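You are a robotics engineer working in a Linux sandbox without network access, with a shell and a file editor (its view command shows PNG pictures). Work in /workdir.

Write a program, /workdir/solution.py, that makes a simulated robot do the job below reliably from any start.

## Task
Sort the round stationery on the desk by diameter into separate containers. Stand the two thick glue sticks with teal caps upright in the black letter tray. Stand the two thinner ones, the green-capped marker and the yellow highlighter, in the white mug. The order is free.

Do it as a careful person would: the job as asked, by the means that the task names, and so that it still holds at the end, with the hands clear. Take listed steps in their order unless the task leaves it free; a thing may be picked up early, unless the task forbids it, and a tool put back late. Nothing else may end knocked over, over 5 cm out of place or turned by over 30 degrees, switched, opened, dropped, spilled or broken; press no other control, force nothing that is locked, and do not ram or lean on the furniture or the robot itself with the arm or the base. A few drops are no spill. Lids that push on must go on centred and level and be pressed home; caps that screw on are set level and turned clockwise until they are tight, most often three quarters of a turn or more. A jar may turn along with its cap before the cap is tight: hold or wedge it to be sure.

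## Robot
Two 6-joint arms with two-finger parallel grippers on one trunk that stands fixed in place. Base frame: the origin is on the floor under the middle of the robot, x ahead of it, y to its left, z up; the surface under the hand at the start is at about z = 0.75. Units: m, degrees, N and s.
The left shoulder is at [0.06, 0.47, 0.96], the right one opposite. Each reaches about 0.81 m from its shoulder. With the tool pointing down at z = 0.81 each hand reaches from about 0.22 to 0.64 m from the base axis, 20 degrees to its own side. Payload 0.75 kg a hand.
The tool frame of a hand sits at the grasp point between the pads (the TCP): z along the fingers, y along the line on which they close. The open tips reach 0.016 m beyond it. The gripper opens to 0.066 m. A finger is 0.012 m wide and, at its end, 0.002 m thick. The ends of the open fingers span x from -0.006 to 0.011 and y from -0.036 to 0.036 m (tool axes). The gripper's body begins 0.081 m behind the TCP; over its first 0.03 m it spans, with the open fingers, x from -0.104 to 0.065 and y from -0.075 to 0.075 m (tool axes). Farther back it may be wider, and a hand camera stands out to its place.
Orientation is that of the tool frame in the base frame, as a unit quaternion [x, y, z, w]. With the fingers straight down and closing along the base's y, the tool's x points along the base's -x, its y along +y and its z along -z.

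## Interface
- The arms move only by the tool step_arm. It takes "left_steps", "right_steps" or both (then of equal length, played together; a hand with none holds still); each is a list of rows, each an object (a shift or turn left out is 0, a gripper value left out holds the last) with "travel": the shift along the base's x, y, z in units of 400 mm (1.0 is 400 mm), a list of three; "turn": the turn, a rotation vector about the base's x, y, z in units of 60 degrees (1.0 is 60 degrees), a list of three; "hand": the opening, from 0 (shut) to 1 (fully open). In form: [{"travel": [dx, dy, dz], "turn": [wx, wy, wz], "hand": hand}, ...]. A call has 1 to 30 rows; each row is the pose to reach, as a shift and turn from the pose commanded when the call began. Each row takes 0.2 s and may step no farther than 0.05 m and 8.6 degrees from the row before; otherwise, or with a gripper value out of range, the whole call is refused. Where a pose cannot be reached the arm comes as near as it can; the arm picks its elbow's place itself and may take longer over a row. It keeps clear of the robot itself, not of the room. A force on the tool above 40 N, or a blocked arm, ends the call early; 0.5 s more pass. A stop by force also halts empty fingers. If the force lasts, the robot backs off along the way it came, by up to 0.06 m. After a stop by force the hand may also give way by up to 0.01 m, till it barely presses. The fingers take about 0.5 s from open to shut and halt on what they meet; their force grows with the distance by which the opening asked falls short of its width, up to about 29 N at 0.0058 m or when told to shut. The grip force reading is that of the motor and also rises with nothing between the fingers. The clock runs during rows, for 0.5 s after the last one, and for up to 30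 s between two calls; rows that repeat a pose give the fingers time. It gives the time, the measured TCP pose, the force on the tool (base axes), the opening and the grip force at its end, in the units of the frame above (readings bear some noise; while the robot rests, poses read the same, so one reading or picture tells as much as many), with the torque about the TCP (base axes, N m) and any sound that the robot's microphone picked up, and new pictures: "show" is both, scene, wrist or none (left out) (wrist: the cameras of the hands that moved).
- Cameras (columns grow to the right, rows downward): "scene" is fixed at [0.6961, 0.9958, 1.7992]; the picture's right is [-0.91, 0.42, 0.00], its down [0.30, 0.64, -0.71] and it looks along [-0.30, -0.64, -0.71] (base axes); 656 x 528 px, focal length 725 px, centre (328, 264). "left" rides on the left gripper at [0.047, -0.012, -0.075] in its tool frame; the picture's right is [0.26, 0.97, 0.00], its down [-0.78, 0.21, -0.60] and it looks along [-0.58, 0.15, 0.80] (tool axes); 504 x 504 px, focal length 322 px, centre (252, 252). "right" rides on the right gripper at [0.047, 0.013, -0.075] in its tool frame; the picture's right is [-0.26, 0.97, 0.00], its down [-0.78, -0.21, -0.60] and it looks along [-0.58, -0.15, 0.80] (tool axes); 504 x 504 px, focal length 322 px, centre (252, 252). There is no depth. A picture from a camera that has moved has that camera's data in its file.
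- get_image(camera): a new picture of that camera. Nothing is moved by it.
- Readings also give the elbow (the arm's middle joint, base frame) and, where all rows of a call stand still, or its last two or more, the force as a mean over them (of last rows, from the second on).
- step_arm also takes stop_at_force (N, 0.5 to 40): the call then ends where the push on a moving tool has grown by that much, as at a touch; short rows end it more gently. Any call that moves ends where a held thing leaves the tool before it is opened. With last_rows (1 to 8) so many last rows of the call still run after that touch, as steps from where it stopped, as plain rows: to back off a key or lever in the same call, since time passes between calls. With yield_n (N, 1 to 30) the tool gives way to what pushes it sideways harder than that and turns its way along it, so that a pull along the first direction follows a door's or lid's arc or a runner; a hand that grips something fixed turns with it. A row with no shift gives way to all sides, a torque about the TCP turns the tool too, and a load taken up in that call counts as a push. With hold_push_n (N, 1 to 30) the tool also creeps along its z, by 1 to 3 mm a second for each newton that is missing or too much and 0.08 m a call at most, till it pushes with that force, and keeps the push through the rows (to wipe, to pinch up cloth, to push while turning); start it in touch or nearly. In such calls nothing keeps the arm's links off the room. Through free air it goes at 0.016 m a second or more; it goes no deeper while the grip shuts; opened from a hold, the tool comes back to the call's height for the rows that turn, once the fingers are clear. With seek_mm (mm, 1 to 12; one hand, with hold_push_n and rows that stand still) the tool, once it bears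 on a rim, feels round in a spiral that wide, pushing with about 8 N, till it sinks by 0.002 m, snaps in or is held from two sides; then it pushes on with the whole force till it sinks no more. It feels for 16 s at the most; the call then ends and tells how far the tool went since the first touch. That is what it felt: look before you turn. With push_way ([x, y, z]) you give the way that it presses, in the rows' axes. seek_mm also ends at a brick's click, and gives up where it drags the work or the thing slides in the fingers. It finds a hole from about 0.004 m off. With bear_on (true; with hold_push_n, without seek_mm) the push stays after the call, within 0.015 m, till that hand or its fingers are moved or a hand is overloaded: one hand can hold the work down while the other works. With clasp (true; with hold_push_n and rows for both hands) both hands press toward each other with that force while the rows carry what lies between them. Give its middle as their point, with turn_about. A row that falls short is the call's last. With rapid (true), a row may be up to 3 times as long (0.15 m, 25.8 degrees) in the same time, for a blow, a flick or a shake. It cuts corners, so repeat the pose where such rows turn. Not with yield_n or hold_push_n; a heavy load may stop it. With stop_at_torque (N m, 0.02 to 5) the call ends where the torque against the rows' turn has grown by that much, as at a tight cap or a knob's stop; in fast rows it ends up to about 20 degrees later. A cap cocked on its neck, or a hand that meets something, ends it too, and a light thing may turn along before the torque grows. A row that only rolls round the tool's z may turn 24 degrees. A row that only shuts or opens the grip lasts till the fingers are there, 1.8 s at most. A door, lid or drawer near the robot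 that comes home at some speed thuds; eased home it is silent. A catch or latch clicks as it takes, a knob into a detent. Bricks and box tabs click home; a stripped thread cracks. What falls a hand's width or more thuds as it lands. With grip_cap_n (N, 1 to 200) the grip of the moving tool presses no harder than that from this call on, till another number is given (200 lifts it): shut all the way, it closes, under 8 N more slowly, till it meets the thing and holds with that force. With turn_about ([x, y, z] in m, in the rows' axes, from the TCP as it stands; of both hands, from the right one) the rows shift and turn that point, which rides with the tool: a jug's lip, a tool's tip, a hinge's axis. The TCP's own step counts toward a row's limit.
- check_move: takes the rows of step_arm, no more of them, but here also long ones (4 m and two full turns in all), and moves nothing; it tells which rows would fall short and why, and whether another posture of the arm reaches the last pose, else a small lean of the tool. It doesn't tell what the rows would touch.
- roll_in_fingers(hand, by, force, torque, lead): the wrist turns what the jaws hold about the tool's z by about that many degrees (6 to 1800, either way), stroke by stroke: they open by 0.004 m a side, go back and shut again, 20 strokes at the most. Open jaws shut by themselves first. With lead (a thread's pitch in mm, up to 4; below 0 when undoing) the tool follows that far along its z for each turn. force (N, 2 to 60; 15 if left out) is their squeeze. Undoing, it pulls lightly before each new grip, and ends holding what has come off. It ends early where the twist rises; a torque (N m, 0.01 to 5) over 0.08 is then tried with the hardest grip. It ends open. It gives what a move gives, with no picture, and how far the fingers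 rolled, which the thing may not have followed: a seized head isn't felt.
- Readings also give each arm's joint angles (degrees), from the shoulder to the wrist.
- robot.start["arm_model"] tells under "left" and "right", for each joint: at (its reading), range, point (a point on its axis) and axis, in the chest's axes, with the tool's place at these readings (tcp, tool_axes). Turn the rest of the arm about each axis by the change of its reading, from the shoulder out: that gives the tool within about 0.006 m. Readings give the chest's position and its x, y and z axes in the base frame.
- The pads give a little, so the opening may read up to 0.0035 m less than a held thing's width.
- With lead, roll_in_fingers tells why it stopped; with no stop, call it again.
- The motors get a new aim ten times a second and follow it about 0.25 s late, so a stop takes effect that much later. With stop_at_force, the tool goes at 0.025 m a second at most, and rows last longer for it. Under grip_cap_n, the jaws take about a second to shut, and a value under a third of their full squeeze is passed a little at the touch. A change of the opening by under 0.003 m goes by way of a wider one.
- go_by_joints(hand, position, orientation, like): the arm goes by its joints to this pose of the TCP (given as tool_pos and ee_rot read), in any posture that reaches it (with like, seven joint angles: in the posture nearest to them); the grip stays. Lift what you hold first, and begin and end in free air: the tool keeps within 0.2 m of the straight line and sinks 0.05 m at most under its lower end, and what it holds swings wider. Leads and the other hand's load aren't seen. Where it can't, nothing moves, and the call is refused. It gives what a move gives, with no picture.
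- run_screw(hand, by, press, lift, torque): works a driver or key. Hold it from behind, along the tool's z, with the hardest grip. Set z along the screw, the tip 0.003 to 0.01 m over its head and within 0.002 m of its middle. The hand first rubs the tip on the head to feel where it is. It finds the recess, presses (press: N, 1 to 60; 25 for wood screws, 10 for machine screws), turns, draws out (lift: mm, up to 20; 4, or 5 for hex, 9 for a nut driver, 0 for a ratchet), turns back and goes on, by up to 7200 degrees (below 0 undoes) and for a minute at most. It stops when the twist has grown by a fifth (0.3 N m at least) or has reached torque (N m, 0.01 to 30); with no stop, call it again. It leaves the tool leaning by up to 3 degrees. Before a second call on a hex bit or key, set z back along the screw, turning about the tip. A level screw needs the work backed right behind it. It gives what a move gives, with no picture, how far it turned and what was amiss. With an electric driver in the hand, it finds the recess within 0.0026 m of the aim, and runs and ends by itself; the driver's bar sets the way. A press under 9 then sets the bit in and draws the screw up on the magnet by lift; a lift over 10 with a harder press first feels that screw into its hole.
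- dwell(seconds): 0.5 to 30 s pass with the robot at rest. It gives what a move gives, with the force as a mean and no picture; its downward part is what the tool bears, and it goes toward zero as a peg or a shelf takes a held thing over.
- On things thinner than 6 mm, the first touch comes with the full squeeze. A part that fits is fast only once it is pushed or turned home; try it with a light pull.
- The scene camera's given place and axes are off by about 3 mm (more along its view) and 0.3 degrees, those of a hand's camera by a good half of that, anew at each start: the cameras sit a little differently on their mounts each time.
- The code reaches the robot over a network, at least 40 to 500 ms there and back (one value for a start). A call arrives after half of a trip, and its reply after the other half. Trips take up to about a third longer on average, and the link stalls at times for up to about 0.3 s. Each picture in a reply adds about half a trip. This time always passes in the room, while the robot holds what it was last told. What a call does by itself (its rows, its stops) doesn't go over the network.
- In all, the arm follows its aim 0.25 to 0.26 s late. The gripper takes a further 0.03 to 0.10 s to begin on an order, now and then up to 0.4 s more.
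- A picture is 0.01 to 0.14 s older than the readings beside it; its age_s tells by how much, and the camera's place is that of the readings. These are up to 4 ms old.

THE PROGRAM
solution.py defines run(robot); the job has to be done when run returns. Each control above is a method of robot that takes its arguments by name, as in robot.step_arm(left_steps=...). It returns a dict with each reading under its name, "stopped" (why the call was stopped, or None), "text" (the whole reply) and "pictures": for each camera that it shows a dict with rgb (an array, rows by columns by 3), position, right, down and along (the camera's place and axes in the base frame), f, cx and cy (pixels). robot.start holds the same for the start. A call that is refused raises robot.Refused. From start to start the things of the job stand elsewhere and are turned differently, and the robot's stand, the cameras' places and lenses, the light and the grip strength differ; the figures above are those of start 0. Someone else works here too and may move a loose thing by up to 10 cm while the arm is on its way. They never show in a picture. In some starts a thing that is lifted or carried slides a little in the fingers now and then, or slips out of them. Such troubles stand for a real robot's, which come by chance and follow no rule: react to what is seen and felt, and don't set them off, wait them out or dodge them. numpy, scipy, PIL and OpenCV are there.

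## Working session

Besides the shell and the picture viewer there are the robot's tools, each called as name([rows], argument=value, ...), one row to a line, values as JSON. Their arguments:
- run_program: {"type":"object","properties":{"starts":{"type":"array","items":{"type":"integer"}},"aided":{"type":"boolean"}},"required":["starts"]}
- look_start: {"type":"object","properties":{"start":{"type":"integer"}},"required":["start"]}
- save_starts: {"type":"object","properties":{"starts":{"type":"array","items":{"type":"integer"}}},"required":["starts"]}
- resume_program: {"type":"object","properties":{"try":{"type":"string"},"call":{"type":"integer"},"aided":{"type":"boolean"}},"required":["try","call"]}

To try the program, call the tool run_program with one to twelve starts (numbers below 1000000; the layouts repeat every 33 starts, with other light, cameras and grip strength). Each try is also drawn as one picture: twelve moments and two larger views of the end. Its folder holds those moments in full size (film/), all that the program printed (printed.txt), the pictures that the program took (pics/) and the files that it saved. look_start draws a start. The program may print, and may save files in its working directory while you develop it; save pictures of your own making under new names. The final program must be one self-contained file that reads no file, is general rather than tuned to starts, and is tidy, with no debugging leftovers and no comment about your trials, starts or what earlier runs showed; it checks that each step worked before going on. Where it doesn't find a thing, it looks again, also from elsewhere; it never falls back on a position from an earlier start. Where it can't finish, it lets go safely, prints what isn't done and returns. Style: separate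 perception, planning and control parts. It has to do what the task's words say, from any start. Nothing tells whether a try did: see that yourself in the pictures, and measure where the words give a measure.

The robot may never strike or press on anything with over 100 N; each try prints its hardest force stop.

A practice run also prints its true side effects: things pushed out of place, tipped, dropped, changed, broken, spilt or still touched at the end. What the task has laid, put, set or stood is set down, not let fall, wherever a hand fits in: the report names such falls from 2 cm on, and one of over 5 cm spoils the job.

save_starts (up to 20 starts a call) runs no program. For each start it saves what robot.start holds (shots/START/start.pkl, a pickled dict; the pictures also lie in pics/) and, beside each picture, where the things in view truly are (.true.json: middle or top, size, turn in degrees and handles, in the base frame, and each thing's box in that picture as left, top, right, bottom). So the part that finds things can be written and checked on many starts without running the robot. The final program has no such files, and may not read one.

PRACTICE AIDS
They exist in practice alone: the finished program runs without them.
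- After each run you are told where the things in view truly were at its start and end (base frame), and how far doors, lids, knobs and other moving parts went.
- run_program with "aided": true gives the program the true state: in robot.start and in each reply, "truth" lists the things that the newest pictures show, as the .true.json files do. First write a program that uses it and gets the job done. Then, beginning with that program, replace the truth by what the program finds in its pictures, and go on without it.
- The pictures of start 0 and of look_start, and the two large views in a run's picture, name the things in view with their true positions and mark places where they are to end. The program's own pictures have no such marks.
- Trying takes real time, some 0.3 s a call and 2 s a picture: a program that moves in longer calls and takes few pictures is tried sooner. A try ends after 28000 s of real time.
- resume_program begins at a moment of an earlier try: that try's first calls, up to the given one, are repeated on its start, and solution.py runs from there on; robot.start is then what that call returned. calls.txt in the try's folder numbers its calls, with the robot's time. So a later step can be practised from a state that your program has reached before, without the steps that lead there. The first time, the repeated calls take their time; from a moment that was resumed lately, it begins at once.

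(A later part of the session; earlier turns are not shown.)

run_program(starts=[1,2,3,7], aided=true)

```text
start 1: the program ran to its end; ended at 1063 s after 515 calls; force stops 0; side effects: none; picture: runs/010_start1/film.png
truly, at the start (base frame, m): glue stick middle [0.44, -0.004, 0.798], turned 168.0 degrees; tray top [0.417, 0.328, 0.754], turned -90.0 degrees; glue stick middle [0.42, 0.078, 0.798], turned -20.0 degrees; marker pen middle [0.325, -0.175, 0.759], turned 83.0 degrees; mug middle [0.493, -0.11, 0.797], turned 132.0 degrees; highlighter middle [0.508, -0.303, 0.758], turned 84.0 degrees; right monitor power key middle [0.599, -0.217, 0.866], slid to -0.0 (shut 0.0, open 0.002); right monitor brighter key middle [0.625, -0.218, 0.867], slid to -0.0 (shut 0.0, open 0.002); right monitor dimmer key middle [0.647, -0.219, 0.868], slid to -0.0 (shut 0.0, open 0.002); letter tray middle [0.417, 0.328, 0.782], turned -90.0 degrees; right monitor cord middle [0.647, -0.44, 0.796]
truly, at the end (base frame, m): glue stick middle [0.419, 0.293, 0.802], turned 74.0 degrees; tray top [0.417, 0.328, 0.754], turned -90.0 degrees; glue stick middle [0.49, 0.356, 0.802], turned -21.0 degrees; marker pen middle [0.443, 0.043, 0.76], turned -180.0 degrees; mug middle [0.493, -0.11, 0.797], turned 132.0 degrees; highlighter middle [0.505, -0.123, 0.818], turned -5.0 degrees; letter tray middle [0.417, 0.328, 0.782], turned -90.0 degrees; right monitor power key middle [0.599, -0.217, 0.866], slid to -0.0 (shut 0.0, open 0.002)
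truly, parts that move: right monitor power key slides from 0 (shut) to 2 (open) mm: -0 at the start, -0 to -0 on the way, -0 at the end; right monitor brighter key slides from 0 (shut) to 2 (open) mm: -0 at the start, -0 to -0 on the way, -0 at the end; right monitor dimmer key slides from 0 (shut) to 2 (open) mm: -0 at the start, -0 to -0 on the way, -0 at the end; stapler arm turns from 0 (shut) to 9 (open) degrees: -0 at the start, -0 to -0 on the way, -0 at the end; right monitor tilt joint turns from -5 (shut) to 22 (open) degrees: 0 at the start, 0 to 0 on the way, 0 at the end; right monitor screen turns from 0 (shut) to 12 (open) degrees: 1.6 at the start, 1.6 to 1.6 on the way, 1.6 at the end; right mouse left button slides from 0 (shut) to 1 (open) mm: -0 at the start, -0 to -0 on the way, -0 at the end; right mouse right button slides from 0 (shut) to 1 (open) mm: -0 at the start, -0 to -0 on the way, -0 at the end
[81] the highlighter is not where it was
[319] the way in with the marker is not free
[320] there is no way to set the marker down
[321] there is no way to set the marker down
[428] the left arm was stopped: stopped in row 12 (left hand): the held thing left the tool; the commanded pose is now the measured one
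[428] the marker slipped out of the hand
[441] the left arm was stopped: stopped in row 10 (left hand): the held thing left the tool; the commanded pose is now the measured one
[441] the marker slipped out of the hand
[477] there is no way to set the marker down
[478] there is no way to set the marker down
[515] Not done: marker

start 2: the program ran to its end; ended at 1113 s after 441 calls; force stops 0; side effects: none; picture: runs/010_start2/film.png
truly, at the start (base frame, m): glue stick middle [0.3, 0.028, 0.798], turned -166.0 degrees; tray top [0.344, 0.312, 0.754], turned -9.0 degrees; glue stick middle [0.41, 0.002, 0.798], turned -115.0 degrees; marker pen middle [0.251, -0.028, 0.759], turned 99.0 degrees; mug middle [0.302, -0.177, 0.797], turned -100.0 degrees; highlighter middle [0.249, -0.342, 0.758], turned -106.0 degrees; right monitor power key middle [0.549, -0.217, 0.866], slid to -0.0 (shut 0.0, open 0.002); right monitor brighter key middle [0.575, -0.218, 0.867], slid to -0.0 (shut 0.0, open 0.002); right monitor dimmer key middle [0.597, -0.219, 0.868], slid to -0.0 (shut 0.0, open 0.002); letter tray middle [0.344, 0.312, 0.782], turned -9.0 degrees
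truly, at the end (base frame, m): glue stick middle [0.288, 0.359, 0.802], turned 146.0 degrees; tray top [0.34, 0.314, 0.754], turned -10.0 degrees; glue stick middle [0.343, 0.314, 0.802], turned -117.0 degrees; marker pen middle [0.437, -0.033, 0.76], turned 120.0 degrees; mug middle [0.31, -0.145, 0.797], turned -99.0 degrees; highlighter middle [0.307, -0.114, 0.816], turned -64.0 degrees; right monitor power key middle [0.549, -0.217, 0.866], slid to -0.0 (shut 0.0, open 0.002); right monitor brighter key middle [0.575, -0.218, 0.867], slid to -0.0 (shut 0.0, open 0.002); letter tray middle [0.34, 0.314, 0.782], turned -10.0 degrees; right monitor dimmer key middle [0.597, -0.219, 0.868], slid to -0.0 (shut 0.0, open 0.002)
truly, parts that move: right monitor power key slides from 0 (shut) to 2 (open) mm: -0 at the start, -0 to -0 on the way, -0 at the end; right monitor brighter key slides from 0 (shut) to 2 (open) mm: -0 at the start, -0 to -0 on the way, -0 at the end; right monitor dimmer key slides from 0 (shut) to 2 (open) mm: -0 at the start, -0 to -0 on the way, -0 at the end; right monitor screen turns from 0 (shut) to 12 (open) degrees: 1.6 at the start, 1.6 to 1.6 on the way, 1.6 at the end
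[105] there is no way to grasp the marker
[106] there is no way to grasp the marker
[107] there is no way to grasp the marker
[108] there is no way to grasp the marker
[109] there is no way to grasp the marker
[110] there is no way to grasp the marker
[111] there is no way to grasp the marker
[112] there is no way to grasp the marker
[113] there is no way to grasp the marker
[114] there is no way to grasp the marker
[115] there is no way to grasp the marker
[116] there is no way to grasp the marker
[117] there is no way to grasp the marker
[118] there is no way to grasp the marker
[119] there is no way to grasp the marker
[120] there is no way to grasp the marker
[121] there is no way to grasp the marker
[154] the marker is not where it was
[190] the left arm was stopped: stopped in row 14 (left hand): the held thing left the tool; the commanded pose is now the measured one
[190] the marker slipped out of the hand
[301] the left arm was stopped: stopped in row 13 (left hand): the held thing left the tool; the commanded pose is now the measured one
[301] the marker slipped out of the hand
[313] the left arm was stopped: stopped in row 12 (left hand): the held thing left the tool; the commanded pose is now the measured one
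[313] the marker slipped out of the hand
[441] Not done: marker

start 3: the program ran to its end; ended at 375 s after 160 calls; force stops 0; side effects: glue stick tipped; glue stick was dropped, not set down; glue stick was let fall 7 cm into its place; picture: runs/010_start3/film.png
truly, at the start (base frame, m): glue stick middle [0.38, 0.075, 0.798], turned 164.0 degrees; tray top [0.409, 0.42, 0.754], turned 95.0 degrees; glue stick middle [0.451, -0.015, 0.798], turned 43.0 degrees; marker pen middle [0.336, -0.073, 0.759], turned 144.0 degrees; mug middle [0.503, -0.163, 0.797], turned -148.0 degrees; highlighter middle [0.478, -0.375, 0.758], turned 86.0 degrees; right monitor power key middle [0.599, -0.217, 0.866], slid to -0.0 (shut 0.0, open 0.002); right monitor brighter key middle [0.625, -0.218, 0.867], slid to -0.0 (shut 0.0, open 0.002); right monitor dimmer key middle [0.647, -0.219, 0.868], slid to -0.0 (shut 0.0, open 0.002)
truly, at the end (base frame, m): glue stick middle [0.324, 0.357, 0.767], turned 143.0 degrees; tray top [0.409, 0.42, 0.754], turned 95.0 degrees; glue stick middle [0.41, 0.42, 0.802], turned 44.0 degrees; marker pen middle [0.519, -0.164, 0.824], turned 55.0 degrees; mug middle [0.503, -0.163, 0.797], turned -148.0 degrees; highlighter middle [0.517, -0.146, 0.818], turned 61.0 degrees; right monitor power key middle [0.599, -0.217, 0.866], slid to -0.0 (shut 0.0, open 0.002)
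truly, parts that move: right monitor power key slides from 0 (shut) to 2 (open) mm: -0 at the start, -0 to -0 on the way, -0 at the end; right monitor brighter key slides from 0 (shut) to 2 (open) mm: -0 at the start, -0 to -0 on the way, -0 at the end; right monitor dimmer key slides from 0 (shut) to 2 (open) mm: -0 at the start, -0 to -0 on the way, -0 at the end; right monitor screen turns from 0 (shut) to 12 (open) degrees: 1.6 at the start, 1.6 to 1.6 on the way, 1.6 at the end; right monitor tilt joint turns from -5 (shut) to 22 (open) degrees: 0 at the start, 0 to 0 on the way, 0 at the end; right monitor height slide slides from 0 (shut) to 100 (open) mm: 46.7 at the start, 46.7 to 46.7 on the way, 46.7 at the end; right mouse left button slides from 0 (shut) to 1 (open) mm: -0 at the start, -0 to -0 on the way, -0 at the end; right mouse right button slides from 0 (shut) to 1 (open) mm: -0 at the start, -0 to -0 on the way, -0 at the end
[61] the left arm was stopped: stopped in row 13 (left hand): the held thing left the tool; the commanded pose is now the measured one
[61] the second glue stick slipped out of the hand
[66] there is no way to grasp the second glue stick
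[119] there is no way to grasp the second glue stick
[120] there is no way to grasp the second glue stick
[121] there is no way to grasp the second glue stick
[122] there is no way to grasp the second glue stick
[123] there is no way to grasp the second glue stick
[124] there is no way to grasp the second glue stick
[125] there is no way to grasp the second glue stick
[126] there is no way to grasp the second glue stick
[127] there is no way to grasp the second glue stick
[128] there is no way to grasp the second glue stick
[129] there is no way to grasp the second glue stick
[130] there is no way to grasp the second glue stick
[131] there is no way to grasp the second glue stick
[132] there is no way to grasp the second glue stick
[133] there is no way to grasp the second glue stick
[134] there is no way to grasp the second glue stick
[135] there is no way to grasp the second glue stick
[136] there is no way to grasp the second glue stick
[137] there is no way to grasp the second glue stick
[138] there is no way to grasp the second glue stick
[139] there is no way to grasp the second glue stick
[140] there is no way to grasp the second glue stick
[141] there is no way to grasp the second glue stick
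[142] there is no way to grasp the second glue stick
[143] there is no way to grasp the second glue stick
[144] there is no way to grasp the second glue stick
[145] there is no way to grasp the second glue stick
[146] there is no way to grasp the second glue stick
[147] there is no way to grasp the second glue stick
[148] there is no way to grasp the second glue stick
[149] there is no way to grasp the second glue stick
[150] there is no way to grasp the second glue stick
[151] there is no way to grasp the second glue stick
[152] there is no way to grasp the second glue stick
[153] there is no way to grasp the second glue stick
[154] there is no way to grasp the second glue stick
[155] there is no way to grasp the second glue stick
[156] there is no way to grasp the second glue stick
[157] there is no way to grasp the second glue stick
[158] there is no way to grasp the second glue stick
[160] Not done: second glue stick

start 7: the program ran to its end; ended at 1284 s after 552 calls; force stops 0; side effects: none; picture: runs/010_start7/film.png
truly, at the start (base frame, m): glue stick middle [0.37, 0.114, 0.798], turned 120.0 degrees; tray top [0.453, 0.383, 0.754], turned 180.0 degrees; glue stick middle [0.547, -0.058, 0.798], turned 71.0 degrees; marker pen middle [0.384, -0.165, 0.759], turned -99.0 degrees; mug middle [0.53, 0.045, 0.797], turned 107.0 degrees; highlighter middle [0.338, -0.357, 0.758], turned -141.0 degrees; right monitor power key middle [0.599, -0.217, 0.866], slid to -0.0 (shut 0.0, open 0.002); right monitor brighter key middle [0.625, -0.218, 0.867], slid to -0.0 (shut 0.0, open 0.002); right monitor dimmer key middle [0.647, -0.219, 0.868], slid to -0.0 (shut 0.0, open 0.002); letter tray middle [0.453, 0.383, 0.782], turned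 180.0 degrees
truly, at the end (base frame, m): glue stick middle [0.49, 0.315, 0.802], turned 164.0 degrees; tray top [0.453, 0.383, 0.754], turned 180.0 degrees; glue stick middle [0.461, 0.382, 0.802], turned -168.0 degrees; marker pen middle [0.401, 0.001, 0.759], turned -90.0 degrees; mug middle [0.53, 0.045, 0.797], turned 107.0 degrees; highlighter middle [0.536, 0.028, 0.818], turned 71.0 degrees
truly, parts that move: right monitor power key slides from 0 (shut) to 2 (open) mm: -0 at the start, -0 to -0 on the way, -0 at the end; right monitor brighter key slides from 0 (shut) to 2 (open) mm: -0 at the start, -0 to -0 on the way, -0 at the end; right monitor dimmer key slides from 0 (shut) to 2 (open) mm: -0 at the start, -0 to -0 on the way, -0 at the end; right monitor screen turns from 0 (shut) to 12 (open) degrees: 1.6 at the start, 1.6 to 1.6 on the way, 1.6 at the end; right monitor tilt joint turns from -5 (shut) to 22 (open) degrees: 0 at the start, 0 to 0 on the way, 0 at the end; right monitor height slide slides from 0 (shut) to 100 (open) mm: 46.7 at the start, 46.7 to 46.7 on the way, 46.7 at the end; right mouse right button slides from 0 (shut) to 1 (open) mm: -0 at the start, -0 to -0 on the way, -0 at the end; right mouse left button slides from 0 (shut) to 1 (open) mm: -0 at the start, -0 to -0 on the way, -0 at the end
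[5] there is no way to grasp the first glue stick
[237] the marker is not where it was
[552] Not done: marker
```

```bash
cd /workdir; sed -n 1,110p runs/010_start7/trace.txt | cut -c1-190
```

```text
 [0] look 5s mug:-1,1,1S mar:-1,-1,0S hig:-1,-1,0S fir:-1,0,0S sec:-51,62,-36S^89 let:4,-3,0S mon:-5,2,0S
 [5] look 6s mug:0,1,1LRS mar:0,0,0S hig:0,0,0S fir:1,1,0RS sec:1,3,0LRS let:20,1,0LRS mon:(558,-215,750)RS
[5] !! there is no way to grasp the first glue stick
 [6] look 0s mug:-1,-1,1LRS mar:-1,-1,0LS hig:0,-2,0S fir:0,-1,1RS sec:0,0,0LRS let:16,-1,0LRS mon:(559,-216,750)RS
[7] PICK first glue stick right cost 2.0 tilt 30 q [ 34  36  73  18  45 -35] route 1 open 46 at [547 -58 832] in first glue stick
 [9] look 1s mug:-1,1,1LRS mar:-1,0,-1LS hig:0,0,0S fir:0,0,1LRS sec:-1,1,0L let:14,0,0LS mon:(558,-215,750)S
 [10] glide x1 miss [ 0.9 -1.3 -0. ] 0.3deg
 [11] look 0s mug:-1,1,1LRS mar:-1,0,-1S hig:1,0,0S fir:0,0,1LR sec:-1,1,0L let:14,0,0LS mon:(558,-215,750)S
 [12] glide x1 miss [-0.9  0.  -0.9] 0.5deg
 [13] look 0s mug:-1,0,1LRS mar:-1,0,-1LS hig:1,0,0S fir:0,0,1R sec:-1,1,0LS let:14,0,0LS mon:(558,-215,750)S
 [15] glide x1 miss [0.8 1.1 6.4] 0.7deg
 [16] look 1s mug:-1,1,1LRS mar:-1,0,-1LS hig:0,0,0S fir@1,-1,0R sec:-1,1,0LS let:14,1,0LS mon:(558,-215,750)S
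[16] SET first glue stick right cost 0.6 tilt 30 q [ 48  31  69  23  58 -51] route 1 open 44 at [399   2 834] in monitor
   held [19.6 -0.1 29.3] -149.7 width 23.7
 [18] look 0s mug:-1,1,1LRS mar:-1,0,-1S hig:1,0,0S fir@0,0,1R sec:-1,1,1R let:14,0,0LS mon:(558,-215,750)S
 [21] glide x3 miss [1.  0.2 2.7] 0.2deg
 [22] look 0s mug:-1,0,1LS mar:-1,0,-1LS hig:1,-1,0S fir@-1,0,1R sec:-1,1,0 let:14,1,0LRS mon:(558,-215,750)S
 [24] glide x2 miss [-0.8 -0.6 -1.7] 0.6deg
 [25] look 1s mug:-1,0,1LS mar:-1,0,-1S hig:1,-1,0S fir@-1,0,1R sec:0,1,1 let:13,1,0LRS mon:(558,-214,750)S
   held [19.2 -0.1 28.9] -150.0 width 23.7
 [27] glide x1 miss [ 1.  -0.7 -2.5] 0.3deg
 [28] look 1s mug:-1,0,1LRS mar:-1,0,-1LS hig:1,-1,0S fir:0,0,1LR sec:0,1,0RS let:12,1,0LRS mon:(558,-215,750)S
[31] PICK first glue stick left cost 1.0 tilt 30 q [ 67  37  73 -32  61  80] route 1 open 46 at [403   1 832] in first glue stick
 [33] look 2s mug:-1,0,1LRS mar:0,0,-1S hig:2,-1,0S fir:1,0,1LR sec:1,1,0S let:13,1,0S mon:(558,-215,750)RS
 [36] glide x3 miss [ 0.  -1.1  3.2] 0.2deg
 [37] look 1s mug:-1,0,1LRS mar:0,-1,-1S hig:1,-1,0S fir:0,0,1LRS sec:0,1,0 let:12,1,0S mon:(558,-215,750)RS
 [39] glide x2 miss [-1.2 -0.6 -0.3] 0.9deg
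 [40] look 1s mug:-1,0,1LRS mar:0,-1,-1S hig:1,-1,0S fir:1,0,1L sec:- let:12,1,0S mon:(558,-215,750)RS
 [42] glide x1 miss [-0.1 -0.5 -0.2] 0.7deg
 [43] look 2s mug:-1,0,1RS mar:0,-1,-1S hig:1,-2,0S fir@0,1,2L sec:1,3,1R let:11,1,0LS mon:(558,-215,750)RS
[43] SET first glue stick left cost 0.4 tilt 29 q [ 24  20  88 -26  86 119] route 1 open 44 at [465 386 832] in letter tray
   held [17.1  0.1 26. ] -151.0 width 23.0
 [45] look 2s mug:-2,-1,1RS mar:-1,-2,0S hig:1,-2,0S fir@1,3,0L sec:1,2,1R let:10,0,0LRS mon:(558,-215,750)RS
 [46] glide x1 miss [0.8 1.2 0.6] 0.4deg
 [47] look 1s mug:-2,-1,1RS mar:-1,-2,0S hig:1,-2,0S fir@1,2,-1L sec:1,2,1R let:10,0,0RS mon:(558,-215,750)RS
 [48] glide x1 miss [ 0.6 -0.4 -0.3] 0.6deg
 [49] look 1s mug:-2,-1,1RS mar:-1,-2,0S hig:1,-2,0S fir@1,3,-1L sec:0,-1,0R let:10,0,0RS mon:(558,-215,750)RS
   held [16.9 -0.  26.4] -150.5 width 23.0
 [51] glide x1 miss [-0.3  0.7  0.3] 0.3deg
 [52] look 1s mug:-2,-1,1RS mar:-1,-2,0S hig:1,-3,0S fir:1,2,0L sec:-1,-1,1RS let:10,0,0RS mon:(558,-215,750)RS
[53] PICK second glue stick left cost 1.9 tilt 15 q [ 57  33  75 -14  80 120] route 1 open 46 at [370 114 832] in second glue stick
 [55] look 1s mug:-2,1,1RS mar:-1,-1,0S hig:0,-2,0S fir:0,1,0LS sec:-1,0,1LR let:8,1,0LS mon:(557,-215,750)RS
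 [58] glide x3 miss [ 0.5 -1.2  1.8] 0.6deg
 [59] look 1s mug:-2,1,1RS mar:0,-1,0S hig:1,-2,0S fir:0,2,0LS sec:-1,0,1LR let:8,1,0LS mon:(557,-215,750)RS
 [61] glide x2 miss [1.2 0.9 0.4] 0.3deg
 [62] look 1s mug:-2,1,1RS mar:-1,-1,0S hig:1,-2,0S fir:0,2,0LS sec:-1,0,1L let:8,1,0LS mon:(557,-215,750)RS
 [64] glide x1 miss [ 2.1  1.5 -1.4] 0.3deg
 [65] look 0s mug:-2,1,1RS mar:-1,-1,0S hig:1,-2,0S fir:0,1,0LS sec@0,0,1L let:7,1,0LRS mon:(557,-215,750)RS
[65] SET second glue stick left cost 1.8 tilt 15 q [ 25  27  72 -11  91 130] route 1 open 44 at [492 316 832] in letter tray
   held [ 9.3  0.  30.2] -165.3 width 23.6
 [67] look 1s mug:-2,1,1RS mar:-1,-1,0S hig:0,-2,0S fir:- sec@1,0,1 let:6,1,0LRS mon:(557,-215,750)RS
[67] VIEW right [496. 316. 954.] False
[67] VIEW right [496. 316. 954.] False
 [70] glide x3 miss [ 0.1  1.6 -0.1] 0.1deg
 [71] look 1s mug:-2,1,1RS mar:-1,-1,0S hig:0,-2,0S fir:- sec@2,0,1 let:(459,384,750)RS mon:(557,-215,750)RS
 [73] glide x2 miss [-1.1 -0.9 -1.7] 0.3deg
 [74] look 1s mug:-2,1,1RS mar:-1,-1,0S hig:0,-2,0S fir:- sec@1,0,0 let:(459,384,750)RS mon:(557,-215,750)RS
   held [ 9.6  0.1 30.3] -165.3 width 23.6
 [76] glide x1 miss [ 1.5 -1.  -0.5] 0.2deg
 [77] look 3s mug:-2,1,1RS mar:-1,-1,0S hig:0,-3,0S fir:1,2,0L sec:1,1,1L let:(459,384,750)LRS mon:(557,-215,750)RS
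[77] VIEW right [ 338. -360.  778.] True
 [80] look 1s mug:-2,1,1S mar:-1,-1,0RS hig:0,-2,0RS fir:1,2,0L sec:1,1,1L let:(459,384,750)LS mon:(557,-215,750)S
[83] PICK highlighter right cost 5.5 tilt -23 q [ 28  24  93  -5  86 -11] route 1 open 39 at [ 372 -331  766] in highlighter
 [85] look 2s mug:-2,1,1LS mar:0,-1,0LS hig:0,-2,0RS fir:0,1,1LS sec:-1,0,1LS let:(458,383,750)LS mon:(557,-215,750)S
 [86] glide x1 miss [0.3 1.2 0. ] 0.6deg
 [87] look 0s mug:-2,1,1LS mar:0,-1,0LS hig:0,-2,0RS fir:0,1,1LS sec:-1,0,1LS let:(458,384,750)LS mon:(557,-215,750)S
 [88] glide x1 miss [-0.6 -0.7 -0.9] 0.2deg
 [89] look 1s mug:-2,1,1LS mar:0,-1,0LS hig:0,-2,0RS fir:0,1,1LS sec:-1,1,1LS let:(458,384,750)LS mon:(557,-215,750)S
 [91] glide x1 miss [ 0.  -0.6 -0.5] 0.4deg
 [92] look 1s mug:-1,1,1LS mar:0,-1,0LS hig@1,-2,2RS fir:0,1,1LS sec:-1,0,1LS let:(458,383,750)LS mon:(557,-215,750)S
[92] SET highlighter right cost 2.5 tilt 63 q [ 38  46  54  59  39 -70] route 2 open 27 at [535  30 867] in mug
   held [40.  -0.5 23.7] 68.3 width 14.9
 [95] look 1s mug:-2,1,1LS mar:-1,-1,0LS hig@0,-2,0LRS^175 fir:0,1,1LRS sec:0,0,1LS let:(457,383,750)LRS mon:(557,-215,750)S
 [98] glide x3 miss [ 0.2 -0.2  1. ] 0.3deg
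 [99] look 1s mug:-1,0,1LRS mar:-1,-1,0LS hig@-1,0,-1LRS^175 fir:0,1,1LRS sec:-1,1,0LRS let:(457,384,750)LRS mon:(558,-215,750)S
 [101] glide x2 miss [-0.5  0.1  0. ] 0.3deg
 [102] look 1s mug:-1,0,1LRS mar:-1,-1,0LS hig@-1,-1,0L^174 fir:0,1,1LRS sec:-1,1,1LRS let:(457,384,750)LRS mon:(557,-215,750)S
   held [39.9 -0.5 25.2] 68.7 width 14.9
 [104] glide x1 miss [ 0.5 -0.2 -2.3] 0.3deg
 [105] look 3s mug:-1,1,1LS mar:-1,-1,0LS hig:1,-3,-1LS^177 fir:0,1,1LRS sec:-1,1,0LRS let:4,1,0LRS mon:(558,-215,750)S
[106] PICK marker right cost 5.0 tilt 7 q [ 35   9 105   6  61 -49] route 1 open 40 at [ 377 -208  767] in marker
 [108] look 1s mug:-1,1,1LRS mar:0,-1,0LRS hig:0,-1,-1LRS^178 fir:1,1,1LS sec:-1,1,1LRS let:4,1,0LRS mon:(557,-215,750)S
 [109] glide x1 miss [-0.1  0.   0.6] 0.3deg
 [110] look 1s mug:-1,1,1LS mar:0,-1,0LRS hig:0,-1,-1LS^178 fir:1,1,1LS sec:-1,1,0LS let:(457,384,750)LRS mon:(558,-215,750)S
 [111] glide x1 miss [ 0.2 -0.9 -1.3] 0.3deg
 [112] look 1s mug:-1,1,1LS mar:0,-1,0LRS hig:0,-1,-1LS^178 fir:1,1,1LS sec:-1,1,0LS let:(457,384,750)LRS mon:(558,-215,750)S
 [114] glide x1 miss [-0.1 -0.8 -0.4] 0.4deg
 [115] look 1s mug:-1,1,1LRS mar@1,-3,0LR hig:0,-1,-1LS^178 fir:1,1,1LRS sec:-1,1,0LS let:(457,384,750)LRS mon:(558,-215,750)S
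[115] SET marker right cost 0.6 tilt 9 q [ 50  38  59   6  76 -40] route 1 open 38 at [399 -40 767] in monitor
   held [-38.   -0.3  13.9] 98.7 width 19.0
 [117] look 2s mug:-1,1,1LRS mar@2,-2,-1LR hig:0,-1,-1LRS^179 fir:0,1,1LRS sec:-1,1,0LRS let:(457,384,750)LRS mon:(558,-215,750)S
 [119] glide x2 miss [-0.3  0.7  1.7] 0.5deg
 [120] look 1s mug:-1,1,1LS mar@1,-1,-2LR hig:0,-1,-1LS^179 fir:0,1,1LS sec:-1,1,1LS let:(456,384,750)LS mon:(558,-215,750)S
 [121] glide x1 miss [ 0.7  0.3 -1.1] 0.2deg
 [122] look 1s mug:-1,1,1LS mar@1,-1,-2LR hig:0,-1,-1LS^179 fir:0,1,1LS sec:-1,1,1LS let:(457,384,750)LS mon:(558,-215,750)S
   held [-38.2  -0.4  14.2] 98.5 width 19.0
 [124] glide x1 miss [-1.3  0.9  2.9] 0.5deg
 [125] look 1s mug:-1,1,1LS mar:0,0,0LRS hig:0,-1,0LS^179 fir:1,1,0LRS sec:-1,1,0LRS let:4,1,0LRS mon:(558,-215,750)S
[126] PICK marker right cost 0.9 tilt 22 q [ 40  21  89  20  56 -59] route 1 open 40 at [397 -43 768] in marker
 [128] look 1s mug:-1,1,1LS mar:0,0,0LRS hig:0,-1,0LS^179 fir:1,1,0LRS sec:-1,1,0LRS let:3,1,0LRS mon:(558,-215,750)S
 [129] glide x1 miss [ 0.7 -0.5 -0.7] 0.2deg
 [130] look 1s mug:-1,1,1LS mar:0,0,0LR hig:0,-1,0LS^179 fir:1,1,0LRS sec:-1,1,0LRS let:(456,384,750)LRS mon:(558,-215,750)S
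 [132] glide x2 miss [-0.9  0.2 -1.2] 0.4deg
 [133] look 1s mug:-1,1,1LS mar:0,0,0LR hig:0,-1,0LS^179 fir:1,1,0LRS sec:-1,1,0LRS let:(456,384,750)LRS mon:(558,-215,750)S
 [135] glide x1 miss [0.9 0.6 1.7] 0.1deg
 [136] look 1s mug:-1,1,1LRS mar@1,-1,0LR hig:0,-1,0LRS^179 fir:1,2,0LRS sec:-1,1,0LRS let:(456,384,750)LS mon:(558,-215,750)S
[136] SET marker right cost 0.5 tilt 22 q [ 45  30  75  18  60 -51] route 1 open 38 at [399 -45 769] in monitor
   held [-37.5  -0.3  26.7] 112.3 width 18.8
 [138] look 1s mug:-1,1,1LRS mar@0,-1,0LR hig:0,-1,0LRS^179 fir:1,2,0LRS sec:-1,1,0LRS let:(456,384,750)LS mon:(558,-215,750)S
 [140] glide x2 miss [ 0.5 -0.4  0.1] 0.5deg
```

View /workdir/runs/010_start7/film.png

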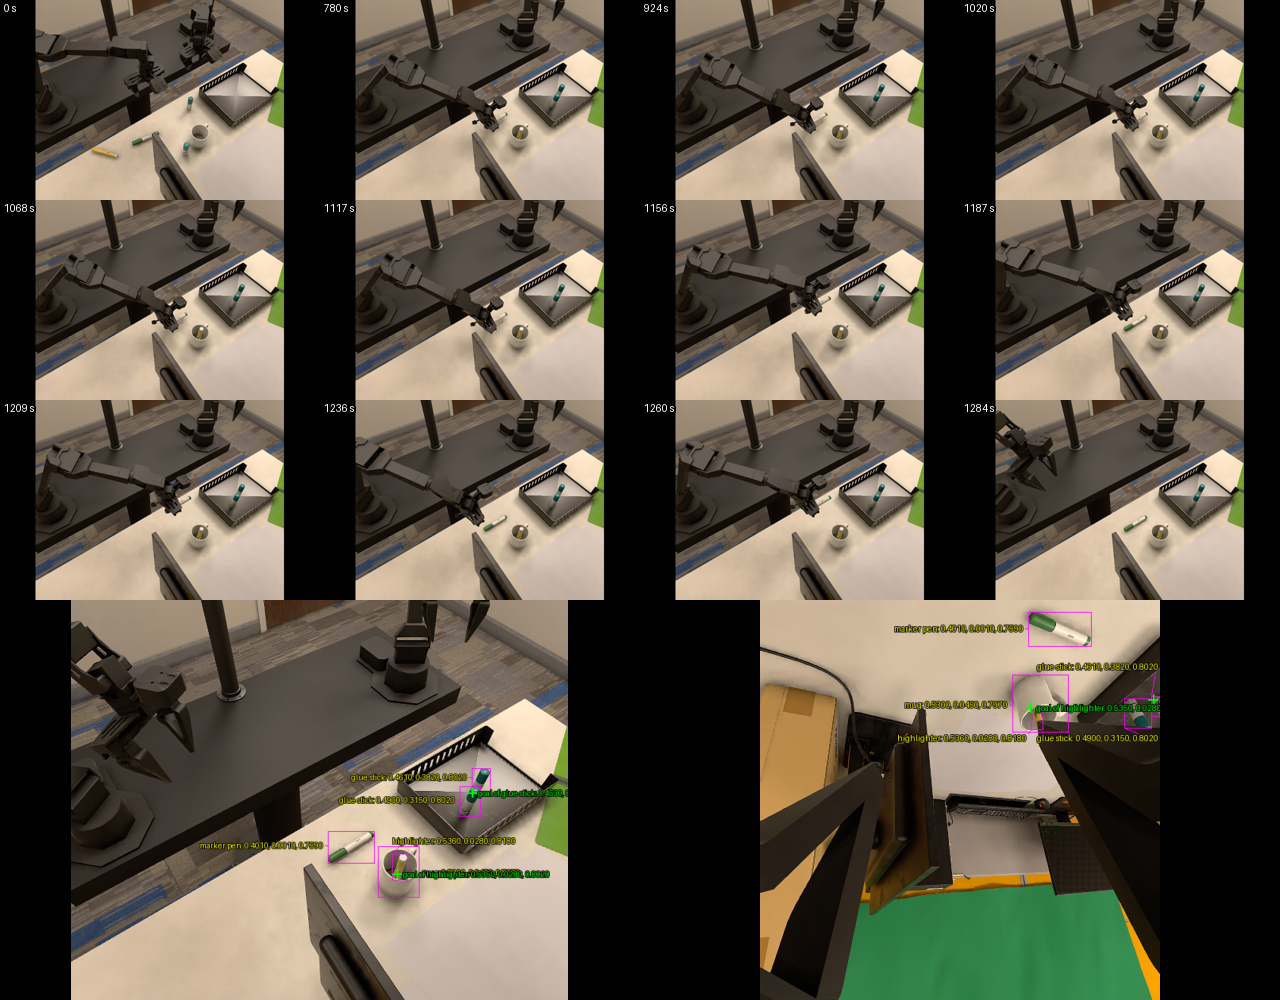

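```bash
cd /workdir; grep -n -B14 -A4 "left the tool" runs/010_start1/trace.txt | cut -c1-170 | head -42; echo; echo ==== 2; grep -B11 -A3 "left the tool" runs/010_start2/trace.txt | cut -c1-170 | head -32;  echo ==== 3; grep -B14 -A8 "left the tool" runs/010_start3/trace.txt | cut -c1-170
```

```text
340- [411] look 0s mug:-2,-2,1RS mar@-2,-3,-1LS hig:-2,-3,0RS^179 fir:-3,0,1S sec:-2,0,1S let:0,-2,0LRS mon:1,-1,0RS
341- [413] glide x2 miss [1.8 0.1 0.5] 0.7deg
342- [414] look 0s mug:-2,-2,1RS mar@-1,-3,-1LRS hig:-2,-3,0RS^179 fir:-3,0,1S sec:-2,0,1S let:0,-2,0S mon:1,-1,0RS
343- [415] glide x1 miss [-1.1 -0.6 -0.2] 0.3deg
344- [416] look 0s mug:-2,-2,1RS mar@-2,-3,-1LS hig:-2,-3,0RS^179 fir:-3,0,1S sec:-2,0,1S let:0,-2,0S mon:1,-1,0RS
345-   held [-36.6   0.   21.6] 109.6 width 16.9
346- [418] glide x1 miss [0.3 0.3 4.2] 0.5deg
347- [419] look 0s mug:-2,-2,1RS mar:-1,-3,-1LRS hig:-2,-3,0RS^179 fir:-3,0,1S sec:-2,0,1S let:0,-2,0LS mon:1,-1,0RS
348-[420] PICK marker left cost 0.9 tilt 15 q [ 61  30  72 -14  71  64] route 1 open 40 at [398  40 768] in marker
349- [422] look 0s mug:-2,-2,1RS mar:-1,-3,-1LRS hig:-2,-3,0RS^179 fir:-3,0,1S sec:-2,0,1S let:0,-2,0LRS mon:1,-1,0RS
350- [423] glide x1 miss [-1.3  0.7  0. ] 0.4deg
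351- [424] look 0s mug:-2,-2,1RS mar:-1,-3,-1LRS hig:-2,-3,0RS^179 fir:-3,0,1S sec:-2,0,1S let:0,-2,0S mon:1,-1,0RS
352- [425] glide x1 miss [ 0.   0.5 -0.7] 0.4deg
353- [426] look 0s mug:-2,-2,1RS mar:-1,-3,-1LR hig:-2,-3,0RS^179 fir:-3,0,1S sec:-2,0,1S let:0,-2,0S mon:1,-1,0RS
354:[428] !! the left arm was stopped: stopped in row 12 (left hand): the held thing left the tool; the commanded pose is now the measured one
355-[428] !! the marker slipped out of the hand
356- [429] glide x1 miss [ 2.9 -3.1 15.7] 1.4deg
357- [430] look 0s mug:-2,-2,1RS mar:-1,-3,-1LRS hig:-2,-3,0RS^179 fir:-3,0,1S sec:-2,0,1S let:0,-2,0RS mon:1,-1,0RS
358-[431] PICK marker left cost 0.9 tilt 15 q [ 62  27  78 -14  68  62] route 1 open 40 at [377  42 768] in marker
359- [433] look 0s mug:-2,-2,1RS mar:-1,-3,-1LRS hig:-2,-3,0RS^179 fir:-3,0,1S sec:-2,0,1S let:0,-2,0LS mon:1,-1,0RS
360- [436] glide x3 miss [0.2 0.7 0.4] 0.4deg
361- [437] look 0s mug:-2,-2,1RS mar:-1,-3,-1LRS hig:-2,-3,0RS^179 fir:-3,0,1S sec:-2,0,1S let:0,-2,0S mon:1,-1,0RS
362- [438] glide x1 miss [ 0.  -0.7 -1. ] 0.3deg
363- [439] look 0s mug:-2,-2,1RS mar:-1,-3,-1RS hig:-2,-3,0RS^179 fir:-3,0,1S sec:-2,0,1S let:0,-2,0S mon:1,-1,0RS
364:[441] !! the left arm was stopped: stopped in row 10 (left hand): the held thing left the tool; the commanded pose is now the measured one
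365-[441] !! the marker slipped out of the hand
366- [442] glide x1 miss [ 3.6 -2.1 12.4] 1.4deg
367- [443] look 0s mug:-2,-2,1RS mar:-1,-3,-1LRS hig:-2,-3,0RS^179 fir:-3,0,1S sec:-2,0,1S let:0,-2,0LS mon:1,-1,0RS
368-[444] PICK marker left cost 0.9 tilt 15 q [ 62  26  79 -14  67  63] route 1 open 40 at [376  45 768] in marker

==== 2
 [177] glide x1 miss [-0.3 -1.1 -0.7] 0.3deg
 [178] look 1s mug:-1,-12,0S mar@0,-14,0LRS hig:(306,-125,816)^157 fir:1,-10,0S sec:1,-9,0S let:2,-11,0S mon:1,-11,0RS
   held [-39.   -0.3  14.1] 97.8 width 18.9
 [180] glide x1 miss [ 1.6 -0.7  3.1] 0.6deg
 [181] look 1s mug:-1,-12,0S mar:1,-13,0LRS hig:(306,-125,816)^157 fir:1,-10,0S sec:1,-9,0S let:3,-11,0LRS mon:1,-11,0RS
[182] PICK marker left cost 1.3 tilt 7 q [58 29 75 -4 70 29] route 1 open 40 at [364  22 767] in marker
 [184] look 1s mug:-1,-12,0S mar:1,-13,0LRS hig:(306,-125,816)^157 fir:1,-10,0S sec:1,-9,0S let:3,-11,0LRS mon:1,-11,0RS
 [185] glide x1 miss [ 0.1 -1.1 -0.8] 0.3deg
 [186] look 1s mug:-1,-12,0S mar:1,-13,0LRS hig:(306,-125,816)^157 fir:1,-10,0S sec:1,-9,0S let:3,-11,0S mon:1,-11,0RS
 [187] glide x1 miss [-0.4  1.9 -0. ] 0.2deg
 [188] look 1s mug:-1,-12,0S mar:1,-13,0LRS hig:(306,-125,816)^157 fir:1,-10,0S sec:1,-9,0S let:3,-11,0S mon:1,-11,0RS
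[190] !! the left arm was stopped: stopped in row 14 (left hand): the held thing left the tool; the commanded pose is now the measured one
[190] !! the marker slipped out of the hand
 [191] glide x1 miss [ 2.  -1.5 12.5] 1.3deg
 [192] look 1s mug:-1,-12,0 mar:1,-13,-1LRS hig:(306,-125,816)^157 fir:1,-10,0S sec:1,-9,0S let:3,-12,0LS mon:1,-11,0RS
--
   held [-37.7  -0.2  18.2] 105.2 width 16.5
 [285] glide x1 miss [-0.9 -0.9  4.2] 0.6deg
 [286] look 1s mug:-1,-12,0 mar:0,-14,-1LRS hig:(306,-125,816)^157 fir:1,-10,0S sec:1,-8,0S let:3,-13,0S mon:1,-12,0RS
[286] VIEW right [ 312. -138.  840.] True
 [289] look 1s mug:-1,-12,0R mar:0,-14,-1LRS hig:-1,-11,0R^157 fir:1,-10,0S sec:1,-8,0S let:3,-13,0S mon:1,-12,0S
[292] PICK marker left cost 1.1 tilt 15 q [51 29 75  2 61 -9] route 1 open 40 at [419  -3 768] in marker
 [294] look 1s mug:-1,-12,0 mar:0,-14,-1LRS hig:(306,-125,816)^157 fir:1,-10,0S sec:1,-8,0S let:3,-13,0S mon:1,-12,0RS
 [295] glide x1 miss [ 1.   0.3 -0.2] 0.3deg
 [296] look 1s mug:-1,-12,0 mar:0,-14,-1LRS hig:(306,-125,816)^157 fir:1,-10,0S sec:1,-8,0S let:3,-13,0S mon:1,-12,0RS
 [298] glide x2 miss [0.2 0.6 0.7] 0.3deg
 [299] look 1s mug:-1,-12,0S mar:0,-14,-1LRS hig:(306,-125,816)^157 fir:1,-10,0S sec:1,-8,0S let:3,-13,0S mon:1,-12,0RS
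[301] !! the left arm was stopped: stopped in row 13 (left hand): the held thing left the tool; the commanded pose is now the measured one
[301] !! the marker slipped out of the hand
 [302] glide x1 miss [ 1.5 -2.9 13. ] 1.3deg
 [303] look 1s mug:-1,-12,0S mar:0,-14,-1LRS hig:-1,-11,0^157 fir:1,-10,0S sec:1,-8,0S let:3,-13,0S mon:1,-12,0RS
[304] PICK marker left cost 1.2 tilt 15 q [ 50  27  78   4  60 -13] route 1 open 40 at [419  11 768] in marker
==== 3
 [42] look 1s mug:0,-2,1RS mar:1,-4,0S hig:2,-2,0RS fir:1,-1,1S sec@-4,-7,-1L^25 let:2,-2,0LRS mon:3,0,0RS
 [45] glide x3 miss [ 2.4 -2.6  2.8] 1.0deg
 [46] look 1s mug:0,-2,1RS mar:1,-4,0S hig:2,-2,0RS fir:1,-1,1S sec@-3,-7,-4L let:2,-2,0RS mon:3,0,0RS
 [47] glide x1 miss [-1.4  1.3 -0.4] 0.2deg
 [48] look 1s mug:0,-2,1RS mar:1,-4,0S hig:2,-2,0RS fir:1,-1,1S sec@-3,-7,-4L let:2,-2,0RS mon:3,0,0RS
   held [ 2.1 -0.1 33.3] 162.4 width 23.0
 [50] glide x1 miss [-2.2  2.4 -3.8] 0.7deg
 [51] look 1s mug:0,-2,1RS mar:1,-4,0S hig:2,-2,0RS fir:1,-1,1S sec:1,-1,-1LS^90 let:2,-2,0RS mon:3,0,0RS
[52] PICK second glue stick left cost 8.0 tilt -15 q [ 35  -6 130 -18  56 -85] route 1 open 46 at [329 362 770] in second glue stick
 [54] look 0s mug:0,-2,1RS mar:1,-4,0S hig:2,-2,0RS fir:1,-1,1S sec:1,-1,-1LS^90 let:2,-2,0RS mon:3,0,0RS
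 [55] glide x1 miss [1.2 0.  1. ] 0.4deg
 [56] look 0s mug:0,-2,1RS mar:1,-4,0S hig:2,-2,0RS fir:1,-1,1S sec:1,-1,-1L^89 let:2,-2,0RS mon:3,0,0RS
 [58] glide x2 miss [0.1 0.9 0.3] 0.4deg
 [59] look 1s mug:0,-2,1RS mar:1,-4,0S hig:2,-2,0RS fir:1,-1,1 sec:1,-1,-1L^89 let:2,-2,0RS mon:3,0,0RS
[61] !! the left arm was stopped: stopped in row 13 (left hand): the held thing left the tool; the commanded pose is now the measured one
[61] !! the second glue stick slipped out of the hand
 [62] glide x1 miss [ 2.8 -1.7  4.9] 0.8deg
 [63] look 1s mug:0,-2,1RS mar:1,-4,0S hig:2,-2,0RS fir:1,-1,1S sec:1,-1,-1S^90 let:2,-2,0RS mon:3,0,0RS
[63] VIEW left [325. 356. 786.] True
 [66] look 1s mug:0,-2,1RS mar:1,-4,0S hig:2,-2,0RS fir:1,-1,1S sec:1,-1,-1LS^90 let:2,-2,0LRS mon:3,0,0RS
[66] !! there is no way to grasp the second glue stick
 [67] look 1s mug:0,-2,1RS mar:1,-4,0S hig:2,-2,0RS fir:1,-1,1S sec:1,-1,-1LS^90 let:2,-2,0LRS mon:3,0,0RS
[70] PICK highlighter right cost 3.5 tilt 37 q [ 31  36  75 -30  92 130] route 1 open 39 at [ 483 -335  767] in highlighter
```

```bash
cd /workdir; for s in 1 2 3 7; do echo == $s; grep -A1 -E "SET" runs/010_start$s/trace.txt | grep -v '^--' | paste - - | sed -E 's/q \[[^]]*\] route [0-9] //; s/cost //' | cut -c1-140 | awk 'NR<=6||NR%4==0'; done; du -sh runs/010*
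```

```text
== 1
[16] SET first glue stick left 0.5 tilt 21 open 44 at [418 323 836] in letter tray	   held [15.7  0.1 30.6] -158.5 width 23.9
[39] SET first glue stick left 1.1 tilt 75 open 44 at [420 298 835] in letter tray	   held [31.7 -0.  11.2] -104.9 width 23.3
[62] SET second glue stick left 1.1 tilt 14 open 44 at [487 353 835] in letter tray	   held [11.5 -0.1 31.5] -165.6 width 23.8
[93] SET highlighter right 2.1 tilt -40 open 27 at [ 503 -124  863] in mug	   held [-22.8   0.1  35.7] -45.2 width 14.7
[115] SET marker right 0.8 tilt -5 open 38 at [359 -23 764] in monitor	   held [46.6  0.3  9.4] -95.0 width 19.1
[138] SET marker right 0.6 tilt -6 open 38 at [357 -24 766] in monitor	   held [48.1 -0.2 12.3] -96.5 width 19.5
[179] SET marker right 0.6 tilt -7 open 38 at [360 -22 769] in monitor	   held [43.7  0.3 15.3] -97.5 width 19.0
[272] SET marker right 0.6 tilt -8 open 38 at [360 -23 768] in monitor	   held [44.2  0.7 15. ] -97.7 width 19.2
[343] SET marker left 0.7 tilt 23 open 38 at [395  40 767] in monitor	   held [-38.5  -0.1  24.5] 112.7 width 16.9
[454] SET marker left 0.6 tilt 16 open 38 at [399  40 767] in monitor	   held [-37.3   0.   19.7] 106.3 width 16.6
== 2
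[18] SET first glue stick left 0.5 tilt 24 open 44 at [345 296 842] in letter tray	   held [21.4  0.1 34.4] -156.1 width 23.0
[42] SET second glue stick left 1.7 tilt -16 open 44 at [362 214 847] in letter tray	   held [ 1.5 -0.2 47.8] 164.5 width 23.1
[62] SET second glue stick left 4.2 tilt 76 open 44 at [294 351 816] in letter tray	   held [12.5  0.3  8.5] -104.4 width 23.4
[95] SET highlighter right 2.7 tilt -54 open 27 at [ 311 -136  861] in mug	   held [-31.7  -0.1  24.9] -65.3 width 14.6
[134] SET marker left 0.7 tilt 15 open 38 at [420  -3 771] in monitor	   held [-37.7  -0.9  23.1] 105.2 width 19.3
[171] SET marker left 0.7 tilt 8 open 38 at [365  21 768] in monitor	   held [-39.4  -0.3  14.5] 97.5 width 18.9
[227] SET marker left 0.7 tilt 8 open 38 at [365  20 768] in monitor	   held [-38.5   0.1  14.4] 98.2 width 16.6
[356] SET marker left 0.7 tilt 15 open 38 at [419  -3 769] in monitor	   held [-38.4   0.2  20.6] 105.3 width 16.6
== 3
[17] SET first glue stick left 0.6 tilt 27 open 44 at [412 414 838] in letter tray	   held [20.8 -0.  30. ] -152.8 width 23.0
[40] SET second glue stick left 1.8 tilt 8 open 44 at [340 379 832] in letter tray	   held [ 9.1  0.  29.6] -172.4 width 23.4
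[81] SET highlighter right 2.3 tilt -47 open 27 at [ 518 -154  864] in mug	   held [-27.   -0.3  34.5] 127.7 width 15.8
[107] SET marker right 4.5 tilt -87 open 28 at [ 513 -185  869] in mug	   held [-41.   -0.3  12. ] 98.0 width 19.0
== 7
[16] SET first glue stick right 0.6 tilt 30 open 44 at [399   2 834] in monitor	   held [19.6 -0.1 29.3] -149.7 width 23.7
[43] SET first glue stick left 0.4 tilt 29 open 44 at [465 386 832] in letter tray	   held [17.1  0.1 26. ] -151.0 width 23.0
[65] SET second glue stick left 1.8 tilt 15 open 44 at [492 316 832] in letter tray	   held [ 9.3  0.  30.2] -165.3 width 23.6
[92] SET highlighter right 2.5 tilt 63 open 27 at [535  30 867] in mug	   held [40.  -0.5 23.7] 68.3 width 14.9
[115] SET marker right 0.6 tilt 9 open 38 at [399 -40 767] in monitor	   held [-38.   -0.3  13.9] 98.7 width 19.0
[136] SET marker right 0.5 tilt 22 open 38 at [399 -45 769] in monitor	   held [-37.5  -0.3  26.7] 112.3 width 18.8
[178] SET marker right 0.5 tilt 23 open 38 at [399 -43 769] in monitor	   held [-35.5   0.   26. ] 113.1 width 18.9
[274] SET marker right 0.5 tilt 15 open 38 at [399 -43 768] in monitor	   held [-39.    0.2  20.2] 105.1 width 19.1
[364] SET marker right 0.5 tilt 23 open 38 at [399 -44 770] in monitor	   held [-36.2   0.3  27.2] 113.4 width 18.9
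[453] SET marker right 0.5 tilt 16 open 38 at [399 -42 769] in monitor	   held [-38.1  -0.   20.8] 105.8 width 19.0
[540] SET marker right 0.5 tilt 23 open 38 at [399 -43 769] in monitor	   held [-35.8  -0.   26.4] 113.0 width 19.0
383M	runs/010_start1
336M	runs/010_start2
163M	runs/010_start3
434M	runs/010_start7
```

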